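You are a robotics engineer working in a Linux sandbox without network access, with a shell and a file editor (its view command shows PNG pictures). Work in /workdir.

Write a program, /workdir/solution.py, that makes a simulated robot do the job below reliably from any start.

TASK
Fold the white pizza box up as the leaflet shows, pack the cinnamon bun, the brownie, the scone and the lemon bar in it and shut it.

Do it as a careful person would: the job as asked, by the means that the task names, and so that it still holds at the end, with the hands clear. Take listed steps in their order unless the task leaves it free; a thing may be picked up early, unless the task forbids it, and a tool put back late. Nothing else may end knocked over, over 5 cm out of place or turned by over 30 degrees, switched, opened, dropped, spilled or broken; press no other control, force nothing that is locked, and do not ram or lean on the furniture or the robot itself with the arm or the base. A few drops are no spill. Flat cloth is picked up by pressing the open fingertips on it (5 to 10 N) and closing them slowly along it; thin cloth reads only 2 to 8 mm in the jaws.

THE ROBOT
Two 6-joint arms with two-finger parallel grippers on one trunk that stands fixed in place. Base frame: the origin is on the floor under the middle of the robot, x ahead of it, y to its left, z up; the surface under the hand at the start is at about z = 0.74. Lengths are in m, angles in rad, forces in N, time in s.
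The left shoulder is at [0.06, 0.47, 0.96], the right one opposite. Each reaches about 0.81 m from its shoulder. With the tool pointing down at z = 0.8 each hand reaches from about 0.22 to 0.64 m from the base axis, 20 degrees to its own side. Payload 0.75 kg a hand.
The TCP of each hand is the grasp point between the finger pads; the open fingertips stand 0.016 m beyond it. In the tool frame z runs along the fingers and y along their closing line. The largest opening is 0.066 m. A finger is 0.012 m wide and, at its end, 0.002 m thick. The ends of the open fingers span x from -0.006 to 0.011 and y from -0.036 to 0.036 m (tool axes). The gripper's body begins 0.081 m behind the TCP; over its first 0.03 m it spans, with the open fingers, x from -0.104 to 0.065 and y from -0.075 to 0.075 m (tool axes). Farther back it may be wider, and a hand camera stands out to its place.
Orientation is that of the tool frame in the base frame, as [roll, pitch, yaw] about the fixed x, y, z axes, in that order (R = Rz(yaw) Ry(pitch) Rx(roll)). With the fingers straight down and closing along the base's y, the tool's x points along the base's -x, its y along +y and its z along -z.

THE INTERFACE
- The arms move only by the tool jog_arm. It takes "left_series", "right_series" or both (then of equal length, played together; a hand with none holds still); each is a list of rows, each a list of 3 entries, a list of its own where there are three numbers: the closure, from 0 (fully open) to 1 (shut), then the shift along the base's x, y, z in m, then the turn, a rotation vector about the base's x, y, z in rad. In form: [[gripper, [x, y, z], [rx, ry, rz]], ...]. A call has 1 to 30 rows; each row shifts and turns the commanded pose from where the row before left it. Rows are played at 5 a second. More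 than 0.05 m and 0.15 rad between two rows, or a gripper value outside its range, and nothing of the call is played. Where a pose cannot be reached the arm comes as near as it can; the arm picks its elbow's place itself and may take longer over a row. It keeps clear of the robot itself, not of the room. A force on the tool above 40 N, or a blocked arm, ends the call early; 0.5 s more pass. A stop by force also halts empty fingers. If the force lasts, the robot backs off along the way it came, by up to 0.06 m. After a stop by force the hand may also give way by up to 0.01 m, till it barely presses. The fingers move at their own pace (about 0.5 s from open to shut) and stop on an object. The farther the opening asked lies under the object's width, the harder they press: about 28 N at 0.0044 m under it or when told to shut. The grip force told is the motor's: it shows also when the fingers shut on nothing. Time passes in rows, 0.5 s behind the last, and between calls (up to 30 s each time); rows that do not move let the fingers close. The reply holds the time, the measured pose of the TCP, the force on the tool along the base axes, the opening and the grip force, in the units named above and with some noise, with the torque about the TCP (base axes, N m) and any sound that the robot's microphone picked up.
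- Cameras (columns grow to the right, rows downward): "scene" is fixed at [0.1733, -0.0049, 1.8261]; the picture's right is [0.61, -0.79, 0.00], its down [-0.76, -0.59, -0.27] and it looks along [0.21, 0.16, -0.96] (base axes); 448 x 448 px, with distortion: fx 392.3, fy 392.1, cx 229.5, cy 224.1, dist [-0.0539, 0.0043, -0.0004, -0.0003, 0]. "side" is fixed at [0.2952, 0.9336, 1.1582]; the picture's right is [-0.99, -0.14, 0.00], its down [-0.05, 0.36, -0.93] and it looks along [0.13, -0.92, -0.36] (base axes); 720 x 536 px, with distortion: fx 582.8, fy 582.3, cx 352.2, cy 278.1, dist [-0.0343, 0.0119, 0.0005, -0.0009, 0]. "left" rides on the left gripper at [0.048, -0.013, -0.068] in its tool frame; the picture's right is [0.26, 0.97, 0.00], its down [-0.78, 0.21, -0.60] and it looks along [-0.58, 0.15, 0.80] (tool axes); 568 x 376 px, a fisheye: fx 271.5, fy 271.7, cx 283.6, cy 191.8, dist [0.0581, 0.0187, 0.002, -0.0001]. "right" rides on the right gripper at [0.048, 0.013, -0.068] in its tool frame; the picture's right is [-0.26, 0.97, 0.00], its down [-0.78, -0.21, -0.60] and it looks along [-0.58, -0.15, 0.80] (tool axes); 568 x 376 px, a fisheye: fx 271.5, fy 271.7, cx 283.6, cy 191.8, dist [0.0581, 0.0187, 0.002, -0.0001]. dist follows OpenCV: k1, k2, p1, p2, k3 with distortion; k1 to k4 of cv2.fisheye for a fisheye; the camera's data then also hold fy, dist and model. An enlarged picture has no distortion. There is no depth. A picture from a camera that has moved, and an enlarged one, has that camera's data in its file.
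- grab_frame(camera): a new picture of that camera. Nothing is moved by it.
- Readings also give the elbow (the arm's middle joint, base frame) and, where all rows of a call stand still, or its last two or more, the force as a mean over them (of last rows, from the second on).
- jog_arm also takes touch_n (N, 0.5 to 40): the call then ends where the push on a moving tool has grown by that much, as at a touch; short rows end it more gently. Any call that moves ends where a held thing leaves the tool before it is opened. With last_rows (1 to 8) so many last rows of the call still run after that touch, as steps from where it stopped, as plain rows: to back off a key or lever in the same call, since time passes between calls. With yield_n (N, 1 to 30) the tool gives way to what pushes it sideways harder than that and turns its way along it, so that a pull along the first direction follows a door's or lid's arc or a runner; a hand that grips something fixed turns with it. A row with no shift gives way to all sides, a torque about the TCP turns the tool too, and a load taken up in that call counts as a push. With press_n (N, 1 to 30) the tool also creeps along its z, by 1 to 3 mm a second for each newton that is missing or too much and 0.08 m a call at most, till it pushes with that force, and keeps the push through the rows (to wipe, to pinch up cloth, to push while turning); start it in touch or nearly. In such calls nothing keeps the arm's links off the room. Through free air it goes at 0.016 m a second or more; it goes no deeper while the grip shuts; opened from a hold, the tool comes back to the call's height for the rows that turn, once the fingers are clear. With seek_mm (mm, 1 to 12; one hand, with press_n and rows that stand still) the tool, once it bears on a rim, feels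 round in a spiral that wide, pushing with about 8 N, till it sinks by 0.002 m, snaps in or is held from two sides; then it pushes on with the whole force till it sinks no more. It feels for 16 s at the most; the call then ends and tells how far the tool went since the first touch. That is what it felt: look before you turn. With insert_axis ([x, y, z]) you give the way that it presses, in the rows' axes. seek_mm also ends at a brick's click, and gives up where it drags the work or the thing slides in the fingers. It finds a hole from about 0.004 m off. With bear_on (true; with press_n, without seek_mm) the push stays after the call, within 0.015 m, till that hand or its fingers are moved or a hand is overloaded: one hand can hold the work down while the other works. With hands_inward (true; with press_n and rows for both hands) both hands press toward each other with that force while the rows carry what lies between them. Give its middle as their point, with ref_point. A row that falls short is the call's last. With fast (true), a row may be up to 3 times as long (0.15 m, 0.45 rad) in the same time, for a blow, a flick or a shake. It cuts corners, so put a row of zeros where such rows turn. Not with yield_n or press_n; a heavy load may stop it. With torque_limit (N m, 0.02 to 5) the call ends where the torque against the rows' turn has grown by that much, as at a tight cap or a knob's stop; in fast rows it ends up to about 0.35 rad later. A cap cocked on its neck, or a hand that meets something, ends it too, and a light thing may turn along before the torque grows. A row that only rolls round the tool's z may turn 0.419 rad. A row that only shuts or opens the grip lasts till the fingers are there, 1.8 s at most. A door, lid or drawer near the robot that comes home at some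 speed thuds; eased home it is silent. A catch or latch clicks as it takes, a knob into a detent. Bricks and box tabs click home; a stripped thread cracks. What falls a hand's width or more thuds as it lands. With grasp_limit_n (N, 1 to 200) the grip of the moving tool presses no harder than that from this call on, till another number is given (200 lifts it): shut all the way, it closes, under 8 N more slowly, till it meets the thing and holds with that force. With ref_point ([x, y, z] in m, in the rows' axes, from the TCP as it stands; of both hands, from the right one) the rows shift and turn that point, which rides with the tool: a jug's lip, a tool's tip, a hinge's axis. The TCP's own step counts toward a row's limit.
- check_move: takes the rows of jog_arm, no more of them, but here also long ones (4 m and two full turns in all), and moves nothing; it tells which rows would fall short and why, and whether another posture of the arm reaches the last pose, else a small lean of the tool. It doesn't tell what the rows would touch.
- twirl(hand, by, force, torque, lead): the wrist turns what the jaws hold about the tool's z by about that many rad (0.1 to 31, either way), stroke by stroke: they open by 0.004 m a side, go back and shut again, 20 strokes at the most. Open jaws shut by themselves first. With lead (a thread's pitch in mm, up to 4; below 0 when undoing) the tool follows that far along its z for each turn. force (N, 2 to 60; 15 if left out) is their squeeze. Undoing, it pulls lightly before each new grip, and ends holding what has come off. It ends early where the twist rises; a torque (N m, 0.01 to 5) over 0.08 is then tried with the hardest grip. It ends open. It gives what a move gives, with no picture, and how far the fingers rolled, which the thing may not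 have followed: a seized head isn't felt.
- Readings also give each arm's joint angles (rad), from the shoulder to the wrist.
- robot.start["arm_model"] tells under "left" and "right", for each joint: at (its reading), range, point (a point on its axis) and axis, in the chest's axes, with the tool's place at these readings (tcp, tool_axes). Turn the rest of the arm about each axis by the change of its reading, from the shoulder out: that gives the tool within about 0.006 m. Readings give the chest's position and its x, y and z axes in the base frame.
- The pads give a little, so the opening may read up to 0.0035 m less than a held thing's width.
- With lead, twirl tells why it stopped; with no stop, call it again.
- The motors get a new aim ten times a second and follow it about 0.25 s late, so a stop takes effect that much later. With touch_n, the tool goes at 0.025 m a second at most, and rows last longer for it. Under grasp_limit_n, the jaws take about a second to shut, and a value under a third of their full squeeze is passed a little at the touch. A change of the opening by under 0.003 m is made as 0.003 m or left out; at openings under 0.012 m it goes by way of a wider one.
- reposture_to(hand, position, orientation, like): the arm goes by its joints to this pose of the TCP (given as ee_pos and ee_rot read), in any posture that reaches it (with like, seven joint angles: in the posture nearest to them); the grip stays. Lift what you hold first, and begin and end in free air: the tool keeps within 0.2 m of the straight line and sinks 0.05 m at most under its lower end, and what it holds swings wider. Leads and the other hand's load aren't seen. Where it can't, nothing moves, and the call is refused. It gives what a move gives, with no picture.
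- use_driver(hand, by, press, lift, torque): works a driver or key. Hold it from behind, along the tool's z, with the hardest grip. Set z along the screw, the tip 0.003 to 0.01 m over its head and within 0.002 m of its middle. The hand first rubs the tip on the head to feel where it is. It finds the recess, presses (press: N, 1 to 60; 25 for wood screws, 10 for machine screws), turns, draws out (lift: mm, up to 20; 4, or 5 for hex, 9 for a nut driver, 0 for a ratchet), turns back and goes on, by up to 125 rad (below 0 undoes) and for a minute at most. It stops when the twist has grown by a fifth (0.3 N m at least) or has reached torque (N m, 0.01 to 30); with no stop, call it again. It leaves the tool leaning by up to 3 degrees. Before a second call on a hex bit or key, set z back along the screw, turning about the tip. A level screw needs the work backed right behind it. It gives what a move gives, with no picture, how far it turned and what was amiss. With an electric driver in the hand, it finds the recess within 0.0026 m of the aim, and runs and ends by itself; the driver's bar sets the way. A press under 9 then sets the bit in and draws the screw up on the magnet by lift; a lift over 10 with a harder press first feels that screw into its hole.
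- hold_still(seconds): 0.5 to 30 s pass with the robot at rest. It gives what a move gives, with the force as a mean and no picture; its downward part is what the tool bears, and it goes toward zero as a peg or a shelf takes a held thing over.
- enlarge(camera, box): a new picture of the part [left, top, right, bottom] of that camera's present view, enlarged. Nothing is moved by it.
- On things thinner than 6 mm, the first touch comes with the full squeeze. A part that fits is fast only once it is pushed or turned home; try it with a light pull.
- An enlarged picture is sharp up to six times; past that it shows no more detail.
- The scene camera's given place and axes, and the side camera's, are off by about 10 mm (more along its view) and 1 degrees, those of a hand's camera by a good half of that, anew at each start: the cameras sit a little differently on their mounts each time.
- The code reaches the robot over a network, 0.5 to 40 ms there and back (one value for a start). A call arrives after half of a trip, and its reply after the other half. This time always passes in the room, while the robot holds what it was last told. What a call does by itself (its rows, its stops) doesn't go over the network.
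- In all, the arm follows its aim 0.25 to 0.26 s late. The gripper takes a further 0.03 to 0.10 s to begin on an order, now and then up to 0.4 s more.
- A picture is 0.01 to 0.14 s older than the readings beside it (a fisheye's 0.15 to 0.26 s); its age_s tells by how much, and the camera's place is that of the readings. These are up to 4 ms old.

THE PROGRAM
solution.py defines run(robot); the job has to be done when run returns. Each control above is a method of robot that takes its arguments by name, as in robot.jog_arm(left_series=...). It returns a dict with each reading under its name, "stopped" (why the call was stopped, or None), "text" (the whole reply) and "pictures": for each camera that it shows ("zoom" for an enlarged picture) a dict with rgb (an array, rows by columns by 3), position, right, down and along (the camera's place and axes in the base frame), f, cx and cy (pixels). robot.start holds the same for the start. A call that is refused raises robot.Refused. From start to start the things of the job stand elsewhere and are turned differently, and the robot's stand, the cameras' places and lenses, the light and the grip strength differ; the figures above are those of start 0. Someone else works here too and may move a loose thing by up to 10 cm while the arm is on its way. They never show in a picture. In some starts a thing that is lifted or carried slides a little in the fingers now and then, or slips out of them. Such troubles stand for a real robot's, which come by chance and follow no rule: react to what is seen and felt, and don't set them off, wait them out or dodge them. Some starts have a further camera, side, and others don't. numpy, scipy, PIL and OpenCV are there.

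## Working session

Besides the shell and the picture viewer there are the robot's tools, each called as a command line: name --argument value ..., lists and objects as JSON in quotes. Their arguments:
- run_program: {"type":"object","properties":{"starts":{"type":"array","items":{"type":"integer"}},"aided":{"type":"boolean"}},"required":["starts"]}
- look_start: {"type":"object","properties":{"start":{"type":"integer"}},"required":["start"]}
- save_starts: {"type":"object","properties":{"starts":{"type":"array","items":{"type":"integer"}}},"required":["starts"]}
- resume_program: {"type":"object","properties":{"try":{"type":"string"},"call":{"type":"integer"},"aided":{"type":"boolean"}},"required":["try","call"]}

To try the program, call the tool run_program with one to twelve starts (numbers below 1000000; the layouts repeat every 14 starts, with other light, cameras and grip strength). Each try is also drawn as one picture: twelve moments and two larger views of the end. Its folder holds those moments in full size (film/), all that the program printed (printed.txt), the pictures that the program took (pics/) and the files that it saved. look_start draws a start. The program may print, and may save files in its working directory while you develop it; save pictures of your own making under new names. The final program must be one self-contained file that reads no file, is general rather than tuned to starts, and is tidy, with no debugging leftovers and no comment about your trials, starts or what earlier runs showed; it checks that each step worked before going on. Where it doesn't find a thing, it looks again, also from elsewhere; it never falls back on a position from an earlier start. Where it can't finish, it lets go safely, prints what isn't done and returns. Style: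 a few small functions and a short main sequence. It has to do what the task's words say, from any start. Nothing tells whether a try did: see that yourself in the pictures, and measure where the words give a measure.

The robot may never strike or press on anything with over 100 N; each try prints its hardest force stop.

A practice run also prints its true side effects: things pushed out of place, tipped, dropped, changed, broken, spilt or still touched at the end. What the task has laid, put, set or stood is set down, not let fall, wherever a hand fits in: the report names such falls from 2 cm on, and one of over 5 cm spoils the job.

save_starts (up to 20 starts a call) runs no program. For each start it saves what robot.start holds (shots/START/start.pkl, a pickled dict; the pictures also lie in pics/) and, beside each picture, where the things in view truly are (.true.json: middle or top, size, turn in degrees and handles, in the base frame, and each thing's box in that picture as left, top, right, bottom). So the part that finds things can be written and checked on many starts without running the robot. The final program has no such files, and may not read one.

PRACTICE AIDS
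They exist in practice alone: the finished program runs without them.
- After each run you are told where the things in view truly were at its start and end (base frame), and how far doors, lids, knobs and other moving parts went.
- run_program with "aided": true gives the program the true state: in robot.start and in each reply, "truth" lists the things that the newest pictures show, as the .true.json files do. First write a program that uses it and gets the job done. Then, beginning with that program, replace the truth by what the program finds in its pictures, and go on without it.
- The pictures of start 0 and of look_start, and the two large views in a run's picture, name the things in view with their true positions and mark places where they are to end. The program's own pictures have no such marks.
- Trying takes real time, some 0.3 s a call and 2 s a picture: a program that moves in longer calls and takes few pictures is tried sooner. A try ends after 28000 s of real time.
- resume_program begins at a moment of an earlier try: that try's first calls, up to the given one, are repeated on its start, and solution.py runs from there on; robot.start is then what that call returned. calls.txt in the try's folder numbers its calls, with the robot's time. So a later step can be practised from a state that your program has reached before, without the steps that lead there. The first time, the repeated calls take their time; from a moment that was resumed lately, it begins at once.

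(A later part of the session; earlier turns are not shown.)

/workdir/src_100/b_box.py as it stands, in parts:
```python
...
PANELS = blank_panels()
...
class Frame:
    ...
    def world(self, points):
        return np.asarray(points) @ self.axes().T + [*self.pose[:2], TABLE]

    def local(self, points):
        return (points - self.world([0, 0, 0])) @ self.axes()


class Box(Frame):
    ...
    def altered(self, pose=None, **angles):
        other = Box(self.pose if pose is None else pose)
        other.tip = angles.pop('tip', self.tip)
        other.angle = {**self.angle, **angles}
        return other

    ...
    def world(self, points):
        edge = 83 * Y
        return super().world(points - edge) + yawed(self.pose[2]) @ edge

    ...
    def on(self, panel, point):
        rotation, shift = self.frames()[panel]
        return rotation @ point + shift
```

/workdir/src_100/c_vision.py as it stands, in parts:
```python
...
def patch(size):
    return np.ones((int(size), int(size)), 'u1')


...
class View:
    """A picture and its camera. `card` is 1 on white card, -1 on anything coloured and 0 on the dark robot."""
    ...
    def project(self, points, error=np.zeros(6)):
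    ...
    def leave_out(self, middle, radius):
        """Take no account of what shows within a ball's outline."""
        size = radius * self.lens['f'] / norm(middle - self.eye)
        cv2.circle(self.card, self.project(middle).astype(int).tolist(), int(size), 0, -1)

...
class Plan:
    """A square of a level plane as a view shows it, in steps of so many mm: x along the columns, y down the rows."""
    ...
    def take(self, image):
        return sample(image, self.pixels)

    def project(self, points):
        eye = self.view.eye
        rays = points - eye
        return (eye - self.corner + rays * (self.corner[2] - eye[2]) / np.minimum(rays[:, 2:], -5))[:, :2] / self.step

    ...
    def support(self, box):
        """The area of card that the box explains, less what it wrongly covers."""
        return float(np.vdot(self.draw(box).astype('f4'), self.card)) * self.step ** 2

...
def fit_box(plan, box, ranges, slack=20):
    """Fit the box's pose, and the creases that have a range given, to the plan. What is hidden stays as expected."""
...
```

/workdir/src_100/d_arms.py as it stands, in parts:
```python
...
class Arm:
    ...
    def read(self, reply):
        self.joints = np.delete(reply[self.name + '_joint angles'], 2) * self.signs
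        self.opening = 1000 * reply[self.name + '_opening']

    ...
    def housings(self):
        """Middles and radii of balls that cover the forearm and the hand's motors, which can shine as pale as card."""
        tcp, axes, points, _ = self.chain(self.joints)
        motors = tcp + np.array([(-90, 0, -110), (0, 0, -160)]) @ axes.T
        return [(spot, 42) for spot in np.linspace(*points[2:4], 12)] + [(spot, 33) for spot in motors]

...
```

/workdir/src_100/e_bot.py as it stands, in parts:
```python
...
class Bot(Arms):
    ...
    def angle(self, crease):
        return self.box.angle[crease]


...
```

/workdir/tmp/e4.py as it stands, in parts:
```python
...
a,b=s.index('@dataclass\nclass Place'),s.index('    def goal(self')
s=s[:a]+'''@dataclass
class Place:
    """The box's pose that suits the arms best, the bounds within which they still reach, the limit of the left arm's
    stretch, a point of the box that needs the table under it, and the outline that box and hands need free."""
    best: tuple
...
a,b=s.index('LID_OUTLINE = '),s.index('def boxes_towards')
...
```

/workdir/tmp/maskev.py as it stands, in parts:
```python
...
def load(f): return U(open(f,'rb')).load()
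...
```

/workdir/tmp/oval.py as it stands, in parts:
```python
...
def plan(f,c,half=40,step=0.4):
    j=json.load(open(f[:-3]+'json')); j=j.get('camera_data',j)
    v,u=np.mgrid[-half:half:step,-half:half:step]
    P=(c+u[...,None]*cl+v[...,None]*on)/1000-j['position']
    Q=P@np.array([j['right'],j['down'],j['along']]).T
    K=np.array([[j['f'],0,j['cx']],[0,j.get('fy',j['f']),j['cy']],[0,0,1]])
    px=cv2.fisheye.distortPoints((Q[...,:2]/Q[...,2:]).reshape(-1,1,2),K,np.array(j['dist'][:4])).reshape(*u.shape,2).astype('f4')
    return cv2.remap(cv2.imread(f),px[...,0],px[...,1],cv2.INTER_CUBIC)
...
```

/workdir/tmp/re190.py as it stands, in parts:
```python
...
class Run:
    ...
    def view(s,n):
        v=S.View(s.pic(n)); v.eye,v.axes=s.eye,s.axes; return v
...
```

View /workdir/tmp/m.png

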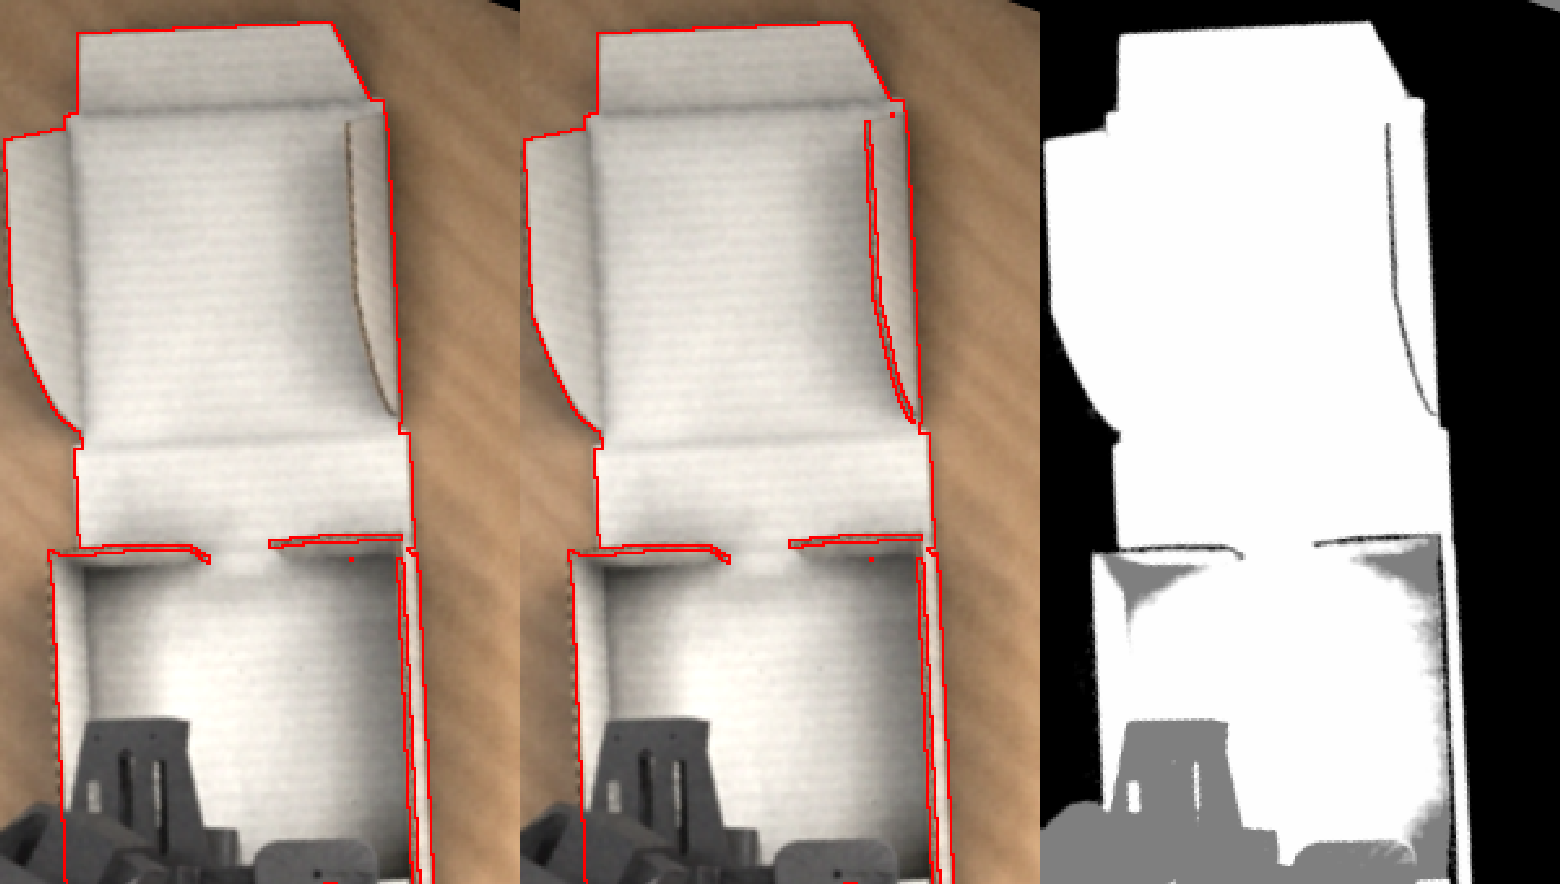

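```bash
cd /workdir && cat dev/suffix.py | head -90; ls runs/*/trace.txt | awk -F/ '{print $2}' | tr '\n' ' '; echo; ls runs | awk -F_ '$1>=74' | tr '\n' ' '; cat runs/100_start190/pics/566_zoom.json
```

```text
import pickle, time, traceback, sys
np.set_printoptions(linewidth=220, suppress=True, precision=1)
_D = dict(calls=0, n=0, truth=[], clock=0, job='', pic=None, log=None)
_NAMES = {'right side': 'near side', 'left side': 'far side', 'right front ear': 'near front ear', 'right back ear': 'near back ear',
          'left front ear': 'far front ear', 'left back ear': 'far back ear', 'front wall': 'front', 'wall top': 'rim', 'inner wall': 'inner',
          'back wall': 'back', 'lid': 'lid', 'right lid wing': 'near wing', 'left lid wing': 'far wing', 'lid flap': 'flap'}
def _short(n): return ''.join(w[0] for w in n.split()).upper() if ' ' in n else n
def log(*a):
    if _D['log'] is None: _D['log'] = open('trace.txt', 'w')
    print(*a, file=_D['log'], flush=True)
class _P(pickle.Pickler):
    def persistent_id(s, o): return o.__name__ if isinstance(o, type) and globals().get(o.__name__) is o and o.__module__ == __name__ else None
class _U(pickle.Unpickler):
    def persistent_load(s, n): return globals()[n]
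def _dump(o, name):
    with open(name, 'wb') as f: _P(f).dump(o)
_read = Arm.read
def _myread(s, reply):
    _read(s, reply); s.load = np.r_[reply[s.name + '_contact_force'], 1000 * np.array(reply[s.name + '_torque'])]
Arm.read = _myread
_call = Arms.call
def _mycall(s, control, **k):
    r = _call(s, control, **k); _D['calls'] += 1; _D['clock'] = r.get('clock', _D['clock'])
    f = sys._getframe(1)
    while f.f_code.co_name in ('play', 'go', 'swing', 'wait', 'rise', 'step_aside', 'scene_view', 'hand_view', 'go_on', '<listcomp>'): f = f.f_back
    where = '%s:%d' % (f.f_code.co_name, f.f_lineno)
    if control in ('grab_frame', 'enlarge'):
        _D['truth'] = r.get('truth') or []; _D['n'] += 1
        p = _D['pic'] = r['pictures']['zoom' if control == 'enlarge' else k['camera']]
        log('  pic', _D['n'], 'call', _D['calls'], k['camera'], where)
        _dump(dict(p=p, truth=_D['truth'], q={h: a.joints for h, a in s.arms.items()}, box=s.box, scene=(s.scene.eye, s.scene.axes)), 'p%03d.pkl' % _D['n'])
    else:
        B = yawed(s.box.pose[2]).T
        with open('log.pkl', 'ab') as out: pickle.dump(dict(call=_D['calls'], where=where, control=control, moved=[h for h in HANDS if h + '_series' in k], stopped=r['stopped'], clock=r['clock'],
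            **{h: dict(q=a.joints, cmd=tuple(a.commanded), load=a.load, wanted=a.wanted, sent=a.sent, heading=a.heading, force=a.aim.force, errors=a.errors.copy()) for h, a in s.arms.items()}), out)
        hs = [h for h in HANDS if control == 'hold_still' or h + '_series' in k or k.get('hand') == h]
        log('c%d %.0fs %s' % (_D['calls'], r['clock'], where), *['| %s e%s F%s o%.1f g%.1f' % (h[0], (B @ s.arms[h].lag()).round().astype(int), (-B @ s.arms[h].load[:3]).round().astype(int), s.arms[h].opening, getattr(s.arms[h], 'gf', 0)) for h in hs])
    for l in r['text'].split('\n'):
        if l and not l.startswith(('clock', 'left_', 'right_', 'chest', 'left joints', 'right joints', 'stops so far', 'taken')) and 'of its own' not in l: log('  >>', l[:170])
    return r
Arms.call = _mycall
def _true():
    T = {t['name']: t for t in _D['truth']}; B = T.get('white pizza box')
    return T, (None if B is None else np.array([1000 * B['centre'][0], 1000 * B['centre'][1], wrap(B['yaw'] - 180)])), {_NAMES[n[16:]]: t['now'] for n, t in T.items() if n[16:] in _NAMES}
_fit = fit_box
def fit_box(plan, box, ranges, *a, **k):
    t = time.process_time(); out = _fit(plan, box, ranges, *a, **k); T, pose, ang = _true()
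    im = np.clip(plan.take(plan.view.rgb)[..., ::-1], 0, 255).astype('u1').copy()
    for name, (R, sh) in out.frames().items():
        P = out.world(np.c_[PANELS[name][3], np.full(len(PANELS[name][3]), 1.5)] @ R.T + sh)
        cv2.polylines(im, [np.round(16 * plan.project(P)).astype('i4')], True, (0, 0, 255), 1, cv2.LINE_AA, 4)
    cv2.imwrite('z%03d.png' % _D['n'], np.ascontiguousarray(im.transpose(1, 0, 2)[::-1, ::-1]))
    log('  L%d' % _D['n'], out.pose, 'moved', out.pose - box.pose, 'mis %.2f' % plan.mismatch(out), '' if pose is None else 'err %s' % (out.pose - pose), 'tip %.0f' % out.tip if out.tip else '',
        *['%s=%.0f/%s' % (_short(n), out.angle[n], '%.0f' % ang[n] if n in ang else '?') for n in PANELS if n in ranges or (n in ang and abs(ang[n] - out.angle[n]) > 5)], '%.1fs' % (time.process_time() - t))
    return out
_align = View.align
def _myalign(s, box, reaches):
    e, A = s.eye, s.axes; ok = _align(s, box, reaches); log('  align', ok, np.array(getattr(s, 'quality', 0)), s.eye - e, np.degrees(turn_vector(s.axes @ A.T))); return ok
View.align = _myalign
_fit_arms = fit_arms
def fit_arms(bot, shots):
    before = bot.box.pose.copy(); r = _fit_arms(bot, shots); log('  fit_arms %.2f' % r, len(shots), 'gauge', bot.box.pose - before)
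    for h, a in bot.arms.items(): log('   ', h, a.errors * np.repeat([1000, 1000, 1, 1000, 1, 1000], 3))
    _dump([(a.name, g, v.eye, v.axes) for a, g, v in shots], 'shots.pkl')
    return r
_find = find_pastry
def find_pastry(view, pastry, *a, **k):
    r = _find(view, pastry, *a, **k); t = _true()[0].get(pastry.name)
    log('  food', pastry.name, '%.2f' % r[0], r[1], r[2], *([] if t is None else ['err', r[1][:2] - 1000 * np.array(t['centre'][:2]), 'yaw', t['yaw'], 'tilt', t['tilt']])); return r
_succeeds = succeeds
def succeeds(bot, what, step, *arguments):
    k = [j[0] for j in JOB].index(what)
    if k < _D.get('first', 0): return True
    if k >= int(OPT.get('stop', 99)): raise StopIteration
    _dump(({n: v for n, v in vars(bot).items() if n != 'robot'}, k, _D['calls'], _D['n']), 'job%02d.state' % k)
    log('JOB', k, what, 'call', _D['calls'], '%.0fs' % _D['clock'])
    def traced(*a):
        try: ok = step(*a)
        except Exception as e:
            log('  !!', repr(e)); raise
        if not ok: log('  !! not yet')
        return ok
    return _succeeds(bot, what, traced, *arguments)
_Bot, _run = Bot, run
def run(robot):
    if 'state' in OPT:
        state, _D['first'], _D['calls'], _D['n'] = _U(open(OPT['state'], 'rb')).load()
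        def init(s, robot): vars(s).update(state, robot=robot)
        Bot.__init__ = init
    try: _run(robot)
058_start15 059_start15 060_start15 060_start16 060_start19 061_start15 061_start17 061_start20 062_start28 062_start29 062_start30 062_start31 063_start32 063_start33 063_start34 063_start35 063_start39 063_start41 063_start42 063_start44 064_start35 064_start41 064_start42 066_start22 066_start23 066_start26 067_start36 067_start45 067_start46 067_start47 067_start48 067_start49 068_start38 068_start51 068_start52 068_start53 069_start38 069_start54 069_start55 069_start58 069_start61 069_start66 070_start38 070_start54 070_start64 070_start65 070_start66 070_start80 071_start108 071_start38 071_start66 071_start94 072_start54 073_start54 076_start143 079_start167 079_start52 083_start54 098_start54 
074_start140 074_start141 074_start142 074_start143 074_start144 074_start145 074_start146 075_start147 075_start148 075_start149 075_start150 075_start151 075_start152 075_start153 076_start143 077_start154 077_start155 077_start156 077_start157 077_start158 077_start159 077_start160 078_start161 078_start162 078_start163 078_start164 078_start165 078_start166 078_start167 079_start167 079_start52 080_start168 080_start169 080_start170 080_start171 080_start172 080_start173 080_start174 081_start175 081_start176 081_start177 081_start178 081_start179 081_start180 081_start181 082_start194 083_start54 084_start180 085_start180 086_start180 087_start180 088_start180 089_start180 090_start180 091_start180 092_start180 093_start180 094_start180 095_start180 096_start180 097_start180 098_start54 099_start182 099_start183 099_start184 099_start185 099_start186 099_start187 099_start188 100_start186 100_start189 100_start190 100_start191 100_start192 100_start193 100_start195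 {"position": [0.6091, -0.0087, 1.7885], "right": [-0.2757, 0.9612, 0.0], "down": [0.9444, 0.2709, -0.1865], "along": [-0.1793, -0.0514, -0.9825], "f": 966.9, "cx": 320.4, "cy": 291.5, "age_s": 0.033}
```

```bash
cd /workdir && sed -n 1,215p src/g_end.py; grep -n "Plan(" src/*.py
```

```text
# ---------------------------------------------------------------- packing

def packed_before(bot, pastry):
    return [bot.box.world([*other.spot, 20]) for other in PASTRIES[:PASTRIES.index(pastry)]]


def views_of(bot, areas):
    """The scene camera's view of each area (centre, half width), and then the left hand's view of the first."""
    for centre, half in areas:
        yield bot.scene_view(np.r_[centre[:2], TABLE], 2 * half + 120), centre, half
    centre, half = areas[0]
    over = np.r_[centre[:2], TABLE + 170]
    facing = yawed(bearing(over - bot.left.shoulder) + 90)
    bot.swing(left=Aim(over + 45 * facing @ Y, facing @ leaning(0, -28, Y - X), FULL_OPENING))
    view, _ = bot.hand_view('left')
    bot.step_aside('left')
    yield view, centre, half


def locate(bot, pastry, *areas):
    """The pastry's foot and yaw, from the first view in which it shows."""
    packed = packed_before(bot, pastry)
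    for view, centre, half in views_of(bot, areas):
        score, foot, _ = find_pastry(view, pastry, centre, half, BOARD, taken=packed)
        if score > pastry.sure:
            on_board = np.abs(bot.board.local(foot)[:2]).max() < BOARD_HALF
            return find_pastry(view, pastry, foot, 20, BOARD if on_board else CARD, 1, packed)[1:]
    raise Failed(f'the {pastry.name} is not to be seen')


def neighbours(bot, pastry, foot):
    """The other pastries that may stand in the fingers' way."""
    view = bot.scene_view(foot, 260)
    found = [find_pastry(view, other, foot, 70, BOARD) for other in PASTRIES[PASTRIES.index(pastry) + 1:]]
    return packed_before(bot, pastry) + [other for score, other, _ in found if score > 0.45]


def choose_hold(bot, pastry, foot, yaw):
    """The hand's axes over the pastry, its axes in the box's frame over the pastry's spot, and the width held."""
    def drawback(hold):
        twist, width = hold
        tips = foot + np.outer((-1, 1), yawed(facing + twist) @ X) * (width / 2 + 8)
        room = [np.abs(np.abs(bot.box.local(tips)[:, :2]).max(1) - 77)]
        room += [norm((tips - other)[:, :2], axis=1) - 27 for other in others]
        return width + abs(twist) / 10 - 10 * min(np.min(room), 7)

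    others = neighbours(bot, pastry, foot)
    facing = bearing(foot - bot.left.shoulder) + 90
    twists = wrap(np.array([90, 0]) + yaw - facing, 180) if pastry.period else (0, -25, 25, -50, 50)
    for twist, width in sorted(zip(twists, [pastry.width] + [pastry.length] * 4), key=drawback):
        for lean in (15, 20, 25, 30, 35):
            here, there = (yawed(angle) @ leaning(0, -lean) for angle in (facing + twist, 90 * (width > pastry.width)))
            if bot.left.reaches(Aim(foot - 6 * yawed(facing) @ Y, here), bot.aim(np.r_[pastry.spot, 0] + 6 * X, there)):
                return here, there, width
    raise Failed(f'the {pastry.name} is out of reach')


def check_grip(bot, pastry, width):
    if abs(bot.left.opening + 4 - width) > 12:
        raise Failed(f'the {pastry.name} is not in the fingers')


def close_lightly(bot, pastry, beside, width):
    """The fingers overshoot on soft things, so keep the limit low, and close anew where the hold comes out weak."""
    grip = replace(beside, opening=0)
    for limit in (2, 2, 2, 2, 3, 4):
        bot.go(grip=limit, left=[beside] + [grip] * 8)
        check_grip(bot, pastry, width)
        if np.mean([bot.wait(0.5)['left_grip_force'] for _ in range(3)]) > 1.8:
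            return grip
    raise Failed(f'the {pastry.name} is not held firmly')


def take(bot, pastry, foot, axes, width):
    """Centre the fingers on the pastry by the hand's camera and close them lightly. Tells where they are."""
    def over(height):
        return Aim(foot + height * Z, axes, min(width + 18, FULL_OPENING))

    bot.swing(left=over(80))
    bot.go(left=[over(50), over(36)])
    score, seen, _ = find_pastry(bot.hand_view('left')[0], pastry, foot, 25, foot[2] - TABLE, 1)
    onward, across, _ = (seen - foot) @ axes
    if score < 0.35 or abs(onward) > 15 or abs(across) > 12:
        raise Failed(f'the {pastry.name} is not under the hand')
    foot = foot + across * axes[:, 1]
    bot.go(left=[over(36), over(25), over(9)])
    if bot.left.lag()[2] > 9:
        raise Failed(f'the fingers do not get down beside the {pastry.name}')
    return close_lightly(bot, pastry, over(9), width)


def carry(bot, pastry, grip, axes, width):
    """Take the pastry to its spot and set it down there; if that fails, set it back where it was."""
    def over(height, opening=0):
        return bot.aim((*pastry.spot, CARD + height), axes, opening)

    try:
        bot.go(150, carrying=True, left=[grip.moved(63 * Z), over(82)])
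        check_grip(bot, pastry, width)
        seen_freely = bot.box
        if bot.follow() < 20:
            bot.box = seen_freely
        bot.go(100, carrying=True, left=[over(82), over(30)])
        bot.go(40, carrying=True, left=over(11))
    except Failed:
        if bot.left.opening > width / 2:
            bot.rise('left')
            bot.go(80, left=[grip.moved(63 * Z), grip.moved(2 * Z)])
        raise
    bot.go(left=[over(11, width + 7)] * 3 + [over(82, width + 7)])


def pack(bot, pastry):
    bot.look({'back': (0, 70)})
    leave_at(bot, PACKING_PLACE)
    between = (bot.box.pose + bot.board.pose) / 2
    foot, yaw = locate(bot, pastry, (bot.board.pose, 110), (bot.box.pose, 50), (between, 330))
    axes, axes_in_box, width = choose_hold(bot, pastry, foot, yaw)
    carry(bot, pastry, take(bot, pastry, foot, axes, width), axes_in_box, width)
    bot.step_aside('left')
    bot.look()
    foot, _ = locate(bot, pastry, (bot.box.pose, 50))
    return np.abs(bot.box.local(foot)[:2] - pastry.spot).max() < 15


# ---------------------------------------------------------------- shutting

def on_lid(bot, sweep, push=0, along=75, off=0):
    return behind_lid(bot.box, sweep, along, off, push)


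def on_rim(bot, y, z, lean, force=(0, 0)):
    """The left fingertips abreast, on or over the front wall."""
    return bot.aim((0, y, z), leaning(0, -lean, -X), 50, force=(0, *force))


def lower_lid(bot):
    """The left hand holds the front wall down while the right one swings the lid over, till the flap is at the wall."""
    lid, rim = partial(on_lid, bot), partial(on_rim, bot)
    start = bot.angle('back') + 0.7 * bot.angle('lid')
    bot.swing(left=rim(75, 90, 45), right=lid(start, 0, 200, 35))
    bot.confirm()
    bot.go(grip=200, left=[rim(75, 57, 45), rim(75, 53, 45, (0, -6))], right=lid(start, 0, 128, 25))
    up = [lid(sweep, 0, 128) for sweep in np.linspace(start, max(start, 85), 4)]
    bot.go(120, right=up + [lid(95, 0, 100), lid(103, 1, 80), lid(110, 1), lid(120, 2)])
    bot.go(40, right=[lid(sweep, 2.5) for sweep in (128, 136, 144, 150)])
    bot.go(left=[rim(78, 60, 45), rim(120, 65, 40), rim(122, 88, 18)])
    bot.go(40, right=lid(157, 2.5))
    bot.follow(back=90, lid=67, flap=min(bot.angle('flap'), 60))


def tuck_flap(bot):
    """The left hand bends the flap in behind the front wall, and the right one pushes the lid down after it."""
    def edge(flap, push=0, off=0):
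        _, y, z = bot.box.altered(flap=flap).on('flap', [0, -325.8, 0])
        return rim(y + 5 + off, z + np.interp(flap, (15, 50), (2, -13)), 18, (-push, 0))

    lid, rim = partial(on_lid, bot), partial(on_rim, bot)
    start = min(bot.angle('flap'), 60)
    bot.go(60, left=[edge(start, 0, 14), edge(start), edge((start + 70) / 2)])
    bot.go(30, left=[edge(70, 1), edge(85, 3), edge(100, 4.5)], right=[lid(157, push) for push in (3, 3.5, 4)])
    bot.wait(1)
    bot.follow(flap=98)
    bot.go(25, left=rim(73, 54, 20, (-4.5, 0)), right=lid(159, 4))
    bot.wait(1)
    bot.go(15, left=rim(74, 54, 24, (-4.5, 0)), right=[lid(164, 8), lid(170, 10)])
    bot.wait(1)
    bot.go(60, left=[rim(95, 62, 26), rim(92, 100, 35)], right=lid(170, 5))
    bot.follow(lid=83, flap=85)


def press_lid(bot):
    """Press the lid's front home and take the hands off."""
    lid, rim = partial(on_lid, bot), partial(on_rim, bot)
    bot.go(60, left=[rim(60, 95, 40), rim(60, 70, 40, (0, -2)), rim(60, 53, 40, (0, -7))],
           right=[lid(170, 5), lid(170, 5), lid(177, 2)])
    bot.wait(5)
    bot.go(right=[bot.right.aim.moved(0), bot.right.aim.moved([0, -40, 80])])
    bot.wait(3)
    bot.go(left=[rim(60, 62, 40), rim(110, 120, 32)])
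    bot.step_aside(*HANDS)


def shut(bot):
    leave_at(bot, SHUTTING_PLACE)
    lower_lid(bot)
    tuck_flap(bot)
    press_lid(bot)
    bot.look({'lid': (45, 100), 'back': (40, 93), 'flap': (0, 90)}, 30, back=87, lid=93)
    return bot.angle('lid') + bot.angle('back') > 168


def push_box_back(bot, distance):
    """Push the shut box by its front wall."""
    way = ((20, 90), (20, 20), (-distance, 20), (20 - distance, 25))
    over, *along = (poke(bot.left, bot.box.world([0, 84 + y, z])) for y, z in way)
    bot.swing(left=over)
    bot.go(50, left=along)
    bot.rise('left', height=110)
    bot.step_aside('left')
    bot.box.pose = np.r_[bot.box.world(-distance * Y)[:2], bot.box.pose[2]]
    bot.look(slack=30)


def return_board(bot):
    """If the board was pushed away, push the shut box off its place and the board back."""
    def astray():
        bot.board = find_board(bot.scene_view(), (bot.board.pose + bot.board_home.pose) / 2)
        return (bot.board_home.pose - bot.board.pose) * [1, 1, 0]

    def clear_after(distance):
        corners = bot.board_home.local(bot.box.world(85 * SQUARE - distance * Y))
        return np.abs(corners[:, :2]).max(1).min() > BOARD_HALF

    if not bot.board_home or norm(astray()) < 30:
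src/c_vision.py:134:    plan = Plan(view, [*box.pose[:2], TABLE], half + 400, 5)
src/c_vision.py:213:    plan = Plan(view, [*centre[:2], TABLE + foot + pastry.seen], half + 40, step)
src/c_vision.py:230:    plan = Plan(view, [*near[:2], TABLE + BOARD], 240, 2)
src/e_bot.py:59:            plan = Plan(view, self.box.world([0, before.local(middle)[1], 0]), size, 1.2)
src/e_bot.py:89:    bot.box = fit_box(Plan(view, middle, 310, 1.5), bot.box, {})
src/e_bot.py:98:    seen = fit_box(Plan(view, box.world([0, -70, 0]), 380, 4), box, {}, 70)
src/e_bot.py:177:    plan = Plan(bot.scene_view(), [450, 0, TABLE], 700, 4)
```

```bash
cd /workdir && python3 - <<'E'
import glob,json,numpy as np,os
P={}
for d in sorted(glob.glob('runs/*')):
    f=sorted(glob.glob(d+'/pics/*scene.json'))
    if f:
        j=json.load(open(f[0])); P[d.split('start')[1]]=j['position']+[j['f']]
a=np.array(list(P.values())); print(len(a)); print(np.percentile(a,[0,5,25,50,75,95,100],axis=0).round(2))
E
grep -h -A0 "L[0-9]* .*[FN]W=" runs/07[0-9]_*/trace.txt runs/06[6-9]_*/trace.txt | grep -o "[FN]W=[0-9]*/[0-9?]*" | awk -F'[=/]' '$2>72' | tr '\n' ' '; echo; ls runs/070_start64 | head -8; ls runs/0[5-9]*/p1[0-9][0-9].pkl | awk -F/ '{print $2}' | uniq | wc -l; grep -n "JOB 16" -A24 runs/070_start64/trace.txt | grep -v "^.*-c[0-9]"
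```

```text
103
[[-6.0000e-02 -3.4000e-01  1.6800e+00  3.2890e+02]
 [ 0.0000e+00 -2.9000e-01  1.7300e+00  3.5623e+02]
 [ 1.6000e-01 -9.0000e-02  1.7800e+00  3.8210e+02]
 [ 2.5000e-01 -2.0000e-02  1.8000e+00  3.9350e+02]
 [ 3.6000e-01  1.3000e-01  1.8400e+00  4.3720e+02]
 [ 5.9000e-01  2.9000e-01  2.0900e+00  5.6645e+02]
 [ 7.7000e-01  4.0000e-01  2.1700e+00  5.6760e+02]]
FW=138/154 FW=103/? FW=103/92 NW=89/? FW=103/92 FW=103/92 FW=103/92 FW=103/92 FW=103/92 FW=103/92 FW=103/92 FW=103/92 FW=103/92 FW=103/92 FW=103/92 FW=103/92 FW=103/92 FW=103/92 FW=138/146 FW=99/? FW=99/92 NW=92/? FW=99/92 FW=99/92 FW=99/92 FW=99/92 FW=99/92 FW=99/92 FW=99/92 FW=99/92 FW=99/92 FW=99/92 FW=99/92 FW=99/92 FW=99/92 FW=138/153 FW=84/? FW=84/95 NW=94/? FW=84/95 FW=84/95 FW=84/95 FW=84/95 FW=84/95 FW=84/95 FW=84/95 FW=84/95 FW=84/95 FW=84/95 FW=84/95 FW=84/95 FW=84/95 FW=84/95 FW=138/151 FW=98/? NW=138/133 NW=93/? FW=138/150 FW=98/? NW=138/131 NW=90/? FW=138/152 FW=98/? NW=90/? FW=99/92 FW=99/92 FW=99/92 FW=99/92 FW=99/92 FW=99/92 FW=99/92 FW=99/92 FW=99/92 FW=99/92 FW=99/92 FW=99/92 FW=99/92 FW=99/92 FW=99/92 FW=99/92 FW=99/92 FW=99/92 FW=99/92 FW=99/92 FW=99/92 FW=99/92 FW=99/92 FW=99/92 FW=138/152 FW=98/? NW=91/? FW=138/152 FW=97/? NW=93/? FW=138/155 FW=101/? FW=101/94 NW=92/? FW=101/94 FW=101/94 FW=101/94 FW=101/94 FW=101/94 FW=101/94 FW=101/94 FW=101/94 FW=101/94 FW=101/94 FW=101/94 FW=101/94 FW=101/94 FW=101/94 FW=138/152 FW=99/? NW=91/? FW=138/148 FW=102/? NW=138/101 FW=102/96 FW=102/91 NW=91/? FW=102/91 FW=102/91 FW=102/91 FW=102/91 FW=102/91 FW=102/91 FW=102/91 FW=102/91 FW=102/91 FW=102/91 FW=102/91 FW=102/91 FW=102/91 FW=138/151 FW=98/? NW=92/? FW=138/146 FW=96/? NW=138/101 FW=96/90 NW=92/? FW=96/90 FW=96/90 FW=96/90 FW=96/90 FW=96/90 FW=96/90 FW=96/90 FW=96/90 FW=96/90 FW=96/90 FW=96/90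 FW=96/90 FW=96/90 FW=138/153 FW=100/? NW=92/? FW=138/153 FW=98/? FW=98/92 NW=93/? FW=98/92 FW=98/92 FW=98/92 FW=98/92 FW=98/92 FW=98/92 FW=98/92 FW=98/92 FW=98/92 FW=98/92 FW=98/92 FW=98/92 FW=98/92 FW=98/92 FW=138/156 FW=97/? NW=93/? FW=138/149 FW=99/? FW=99/94 NW=90/? FW=99/94 FW=99/94 FW=99/94 FW=99/94 FW=99/94 FW=99/94 FW=99/94 FW=99/94 FW=99/94 FW=99/94 FW=99/94 FW=99/94 FW=99/94 FW=138/152 FW=96/? NW=92/? FW=138/151 FW=100/? FW=100/94 NW=92/? FW=100/94 FW=100/94 FW=100/94 FW=100/94 FW=100/94 FW=100/94 FW=100/94 FW=100/94 FW=100/94 FW=100/94 FW=100/94 FW=100/94 FW=100/94 FW=138/152 FW=99/? NW=138/128 FW=99/94 NW=88/? FW=99/94 FW=99/94 FW=99/94 FW=99/94 FW=99/94 FW=99/94 FW=99/94 FW=99/94 FW=99/94 FW=99/94 FW=99/94 FW=99/94 FW=99/94 
calls.txt
film
film.png
job00.state
job01.state
job02.state
job03.state
job04.state
29
541:JOB 16 crease the far wing call 406 762s
544-  pic 89 call 409 scene look:715
545-  L89 [406.4 -70.8  -1.3] moved [1.4 3.2 0.7] mis 0.03 err [-1.6  1.2 -0.3]  0.9s
547-  pic 90 call 411 scene look:715
548-  L90 [406.5 -70.5  -1.3] moved [0.1 0.3 0. ] mis 0.05 err [-1.5  1.5 -0.3]  0.9s
552-  pic 91 call 415 scene look:715
553-  L91 [406.6 -71.4  -1.3] moved [ 0.1 -0.9 -0. ] mis 0.04 err [-1.4  0.6 -0.3]  0.9s
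556-  pic 92 call 418 scene look:715
557-  L92 [406.2 -71.1  -1.7] moved [-0.4  0.4 -0.4] mis 0.04 err [-0.8  1.9  0.3]  FW=138/153 0.7s
563-  pic 93 call 424 scene look:715
564-  L93 [405.3 -71.8  -2.2] moved [-0.9 -0.7 -0.5] mis 0.03 err [-0.7  1.2 -0.2]  back=0/1 FW=84/? 1.8s
565-JOB 17 crease the near wing call 424 804s
```

```bash
cd /workdir && cat > tmp/cut_cases.py <<'E'
import sys,glob,re,os,pickle,numpy as np
sys.path.insert(0,'/workdir'); sys.path.insert(0,'/workdir/tmp')
import re190; S=re190.S
class U(pickle.Unpickler):
    def persistent_load(s,n): return getattr(S,n)
def short(n): return ''.join(w[0] for w in n.split()).upper() if ' ' in n else n
def ranges_for(job):
    m=re.match(r'fold the (\w+) side wall',job)
    if m: return {m[1]+' side':(0,110),m[1]+' front ear':(-45,5),m[1]+' back ear':(-45,5)},30
    m=re.match(r'fold the (\w+) (\w+) ear',job)
    if m: return {f'{m[1]} {m[2]} ear':(-45,120),m[1]+' side':(60,110)},20
    m=re.match(r'turn the (\w+ wing) in',job)
    if m: return {m[1]:(0,100),'back':(0,70)},20
    m=re.match(r'crease the (\w+ wing)',job)
    if m: return {m[1]:(30,115),'back':(0,20)},20
    return {'raise the front wall':({'front':(0,80)},20),'roll the front wall over':({'near side':(75,100),'far side':(75,100)},20),
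      'raise the back wall':({'back':(0,70)},20),'turn the flap in':({'flap':(0,100),'back':(0,20)},20),'stand the lid up':({'back':(0,70)},20),
      'shut the lid':({'lid':(45,100),'back':(40,93),'flap':(0,90)},30)}.get(job,(None,0))
if __name__=='__main__':
    cases=[]
    for t in sorted(glob.glob('/workdir/runs/*/trace.txt')):
        d=os.path.dirname(t); txt=open(t).read()
        for part in txt.split('JOB ')[1:]:
            job=re.match(r'\d+ (.*) call',part)[1]; rg,slack=ranges_for(job)
            Ls=re.findall(r'\n  L(\d+) (.*)',part)
            if not rg or not Ls: continue
            n,rest=Ls[-1]; key=list(rg)[0]; m=re.search(r' %s=(-?\d+)/(\S+)'%short(key),rest)
            f=d+'/p%03d.pkl'%int(n)
            if m and os.path.exists(f): cases.append((f,job,rg,slack,float(m[1]),np.nan if m[2]=='?' else float(m[2])))
    pickle.dump(cases,open('/workdir/tmp/cut_cases.pkl','wb'))
    import collections; print(len(cases),collections.Counter(c[1] for c in cases), sum(np.isfinite(c[5]) for c in cases))
    print(U(open(cases[-1][0],'rb')).load().keys())
E
python3 tmp/cut_cases.py; sed -n '/def housings/,/^$/p' src/d_arms.py
```

```text
578 Counter({'fold the near side wall': 44, 'fold the far side wall': 41, 'fold the far back ear': 40, 'fold the near back ear': 39, 'fold the far front ear': 39, 'fold the near front ear': 39, 'raise the front wall': 39, 'roll the front wall over': 38, 'raise the back wall': 36, 'turn the far wing in': 36, 'turn the near wing in': 34, 'turn the flap in': 34, 'crease the far wing': 34, 'crease the near wing': 34, 'shut the lid': 31, 'stand the lid up': 20}) 219
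dict_keys(['p', 'truth', 'q', 'box', 'scene'])
    def housings(self):
        """Middles and radii of balls that cover the forearm and the hand's motors, which can shine as pale as card."""
        tcp, axes, points, _ = self.chain(self.joints)
        motors = tcp + np.array([(-90, 0, -110), (0, 0, -160)]) @ axes.T
        return [(spot, 42) for spot in np.linspace(*points[2:4], 12)] + [(spot, 33) for spot in motors]
```

```bash
cd /workdir && cat > tmp/cut_eval.py <<'E'
import os; os.environ['OMP_NUM_THREADS']='1'; os.environ['OPENBLAS_NUM_THREADS']='1'
import sys,glob,pickle,numpy as np,cv2
sys.path.insert(0,'/workdir/tmp'); cv2.setNumThreads(1)
from cut_cases import *
from multiprocessing import Pool
def hat(im,size): return cv2.morphologyEx(im,cv2.MORPH_BLACKHAT,S.patch(size))
def variant(plan,k):
    c=plan.take(plan.view.card)
    if k=='old': return c
    if k=='card1': return c-hat(c,5)
    if k=='card2': return c-2*hat(c,5)
    blue=np.log(np.maximum(plan.take(plan.view.rgb[...,2]),6)); inside=cv2.morphologyEx(c,cv2.MORPH_CLOSE,S.patch(5))>0.5
    if k=='blue': return c-inside*np.clip((hat(blue,5)-0.1)/0.15,0,2)
VAR=sys.argv[1].split(',')
def make(f,blur=0):
    o=U(open(f,'rb')).load(); p=dict(o['p'])
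    if blur: p['rgb']=cv2.GaussianBlur(p['rgb'],(0,0),blur)
    v=S.View(p); v.eye,v.axes=o['scene']; before=o['box']
    try:
        st=U(open(sorted(glob.glob(os.path.dirname(f)+'/job*.state'))[-1],'rb')).load()[0]
        for h,a in st['arms'].items():
            a.joints=o['q'][h]
            for ball in a.housings(): v.leave_out(*ball)
    except Exception as e: pass
    corners = before.world([before.on('flap', -329 * S.Y), before.on('inner', 190 * S.Y), 90 * S.Y, -90 * S.Y])
    middle, size = (corners.min(0) + corners.max(0)) / 2, np.linalg.norm(np.ptp(corners, axis=0)) / 2 + 170
    return S.Plan(v,before.world([0,before.local(middle)[1],0]),size,1.2),before
def one(case):
    f,job,rg,slack,was,true=case; plan,before=make(f,float(os.environ.get('BLUR',0))); out={}
    key=list(rg)[0]
    for k in VAR:
        plan.card=variant(plan,k).astype('f4'); b=S.fit_box(plan,before,rg,slack); s=plan.support(b)
        rival=max(plan.support(b.altered(**{key:a})) for a in np.arange(*rg[key],2) if abs(a-b.angle[key])>7)
        out[k]=(b.pose,{n:b.angle[n] for n in rg},s-rival)
    return case,out
if __name__=='__main__':
    cases=[c for c in pickle.load(open('/workdir/tmp/cut_cases.pkl','rb')) if any(w in c[1] for w in sys.argv[2].split(','))]
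    with Pool(2) as P: R=P.map(one,cases,1)
    pickle.dump(R,open(sys.argv[3],'wb'))
E
cat > tmp/cut_show.py <<'E'
import pickle,sys,numpy as np,collections
R=pickle.load(open(sys.argv[1],'rb')); J=collections.defaultdict(list)
for c,o in R: J[c[1]].append((c,o))
for job,L in J.items():
    print(job,len(L))
    for k in L[0][1]:
        key=list(L[0][0][2])[0]; a=np.array([o[k][1][key] for c,o in L]); m=np.array([o[k][2] for c,o in L]); t=np.array([c[5] for c,o in L])
        k0=list(L[0][1])[0]; dp=np.array([o[k][0]-o[k0][0] for c,o in L]); e=(a-t)[np.isfinite(t)]
        print('   %-6s'%k,'angle',np.sort(a)[[0,1,2,len(a)//2,-2,-1]].round(),'margin',np.sort(m)[[0,1,2,len(a)//2]].round(),'dpose',abs(dp).max(0).round(1),*(['err',len(e),e.min().round(),e.max().round()] if len(e) else []))
E
time python3 tmp/cut_eval.py old,card1,card2,blue crease tmp/cut1.pkl && python3 tmp/cut_show.py tmp/cut1.pkl
```

```text
crease the far wing 34
   old    angle [ 86.  90.  90.  98. 103. 104.] margin [  6.  10.  17. 294.] dpose [0. 0. 0.]
   card1  angle [ 90.  91.  91.  98. 107. 111.] margin [ 16.  34.  92. 382.] dpose [0.7 0.6 0.2]
   card2  angle [ 90.  90.  91.  98. 108. 111.] margin [  9.  36. 123. 407.] dpose [0.6 0.7 0.2]
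   blue   angle [ 90.  90.  91.  98. 103. 103.] margin [ 13.  28.  51. 342.] dpose [0.7 0.6 0.2]
crease the near wing 34
   old    angle [78. 84. 86. 90. 94. 94.] margin [ 18.  22.  33. 176.] dpose [0. 0. 0.]
   card1  angle [ 78.  84.  86.  91. 103. 103.] margin [ 15.  35.  84. 494.] dpose [0.4 0.6 0.6]
   card2  angle [ 78.  84.  87.  91. 101. 103.] margin [ 12.  37. 125. 805.] dpose [0.9 0.7 0.8]
   blue   angle [ 78.  84.  86.  91. 102. 103.] margin [ 26.  29.  55. 417.] dpose [0.6 0.8 0.4]
real	3m34.891s
user	6m56.920s
sys	0m1.077s
```

```bash
cd /workdir && cat > tmp/cut_pics.py <<'E'
import sys,pickle,numpy as np,cv2
args=sys.argv[1:]; sys.argv=['x','old']
sys.path.insert(0,'/workdir/tmp')
from cut_eval import *
R=pickle.load(open(args[0],'rb')); rows=[]; cols=[]
for c,o in R:
    key=list(c[2])[0]; a=[o[k][1][key] for k in o]
    if np.ptp(a)>float(args[1]) or (len(args)>2 and min(a)<float(args[2])):
        print(c[0][14:],c[1],'was',c[4],'true',c[5],{k:(round(o[k][1][key]),round(o[k][2])) for k in o})
        if len(cols)<8:
            plan,before=make(c[0]); k=list(o)[-1]; b=before.altered(o[k][0],**o[k][1])
            ctr=plan.project(b.world([b.on(key,np.r_[S.PANELS[key][3].mean(0),0])]))[0].astype(int)
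            crop=lambda i:cv2.resize(i[max(0,ctr[1]-80):ctr[1]+80,max(0,ctr[0]-40):ctr[0]+40],(200,400),interpolation=cv2.INTER_NEAREST)
            raw=np.clip(plan.take(plan.view.rgb)*1.3,0,255).astype('u1')[...,::-1]
            cols.append(np.vstack([crop(raw),crop(re190.ov(plan,b)),crop(cv2.cvtColor(((plan.card+1)*127).astype('u1'),cv2.COLOR_GRAY2BGR))]))
cv2.imwrite('/workdir/tmp/m.png',np.hstack(cols))
E
python3 tmp/cut_pics.py tmp/cut1.pkl 4 86
```

```text
062_start29/p068.pkl crease the near wing was 84.0 true nan {'old': (84, 175), 'card1': (84, 809), 'card2': (84, 1410), 'blue': (84, 807)}
063_start34/p068.pkl crease the near wing was 86.0 true nan {'old': (86, 187), 'card1': (86, 704), 'card2': (87, 1262), 'blue': (86, 640)}
063_start35/p071.pkl crease the near wing was 79.0 true nan {'old': (78, 603), 'card1': (78, 625), 'card2': (78, 632), 'blue': (78, 606)}
064_start35/p076.pkl crease the near wing was 94.0 true nan {'old': (94, 22), 'card1': (103, 35), 'card2': (91, 125), 'blue': (98, 55)}
064_start41/p070.pkl crease the far wing was 102.0 true nan {'old': (102, 92), 'card1': (111, 92), 'card2': (111, 252), 'blue': (101, 51)}
066_start23/p111.pkl crease the near wing was 91.0 true nan {'old': (94, 48), 'card1': (91, 84), 'card2': (101, 12), 'blue': (103, 29)}
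067_start36/p082.pkl crease the far wing was 101.0 true nan {'old': (103, 345), 'card1': (103, 122), 'card2': (108, 123), 'blue': (103, 203)}
067_start46/p070.pkl crease the far wing was 102.0 true nan {'old': (100, 249), 'card1': (100, 127), 'card2': (106, 222), 'blue': (100, 199)}
068_start52/p124.pkl crease the far wing was 97.0 true nan {'old': (102, 17), 'card1': (97, 34), 'card2': (102, 36), 'blue': (97, 28)}
068_start53/p072.pkl crease the far wing was 99.0 true nan {'old': (100, 114), 'card1': (107, 131), 'card2': (108, 200), 'blue': (100, 60)}
070_start64/p093.pkl crease the far wing was 84.0 true nan {'old': (86, 6), 'card1': (100, 271), 'card2': (100, 541), 'blue': (99, 211)}
070_start65/p086.pkl crease the near wing was 93.0 true nan {'old': (93, 42), 'card1': (103, 143), 'card2': (103, 320), 'blue': (102, 111)}
```

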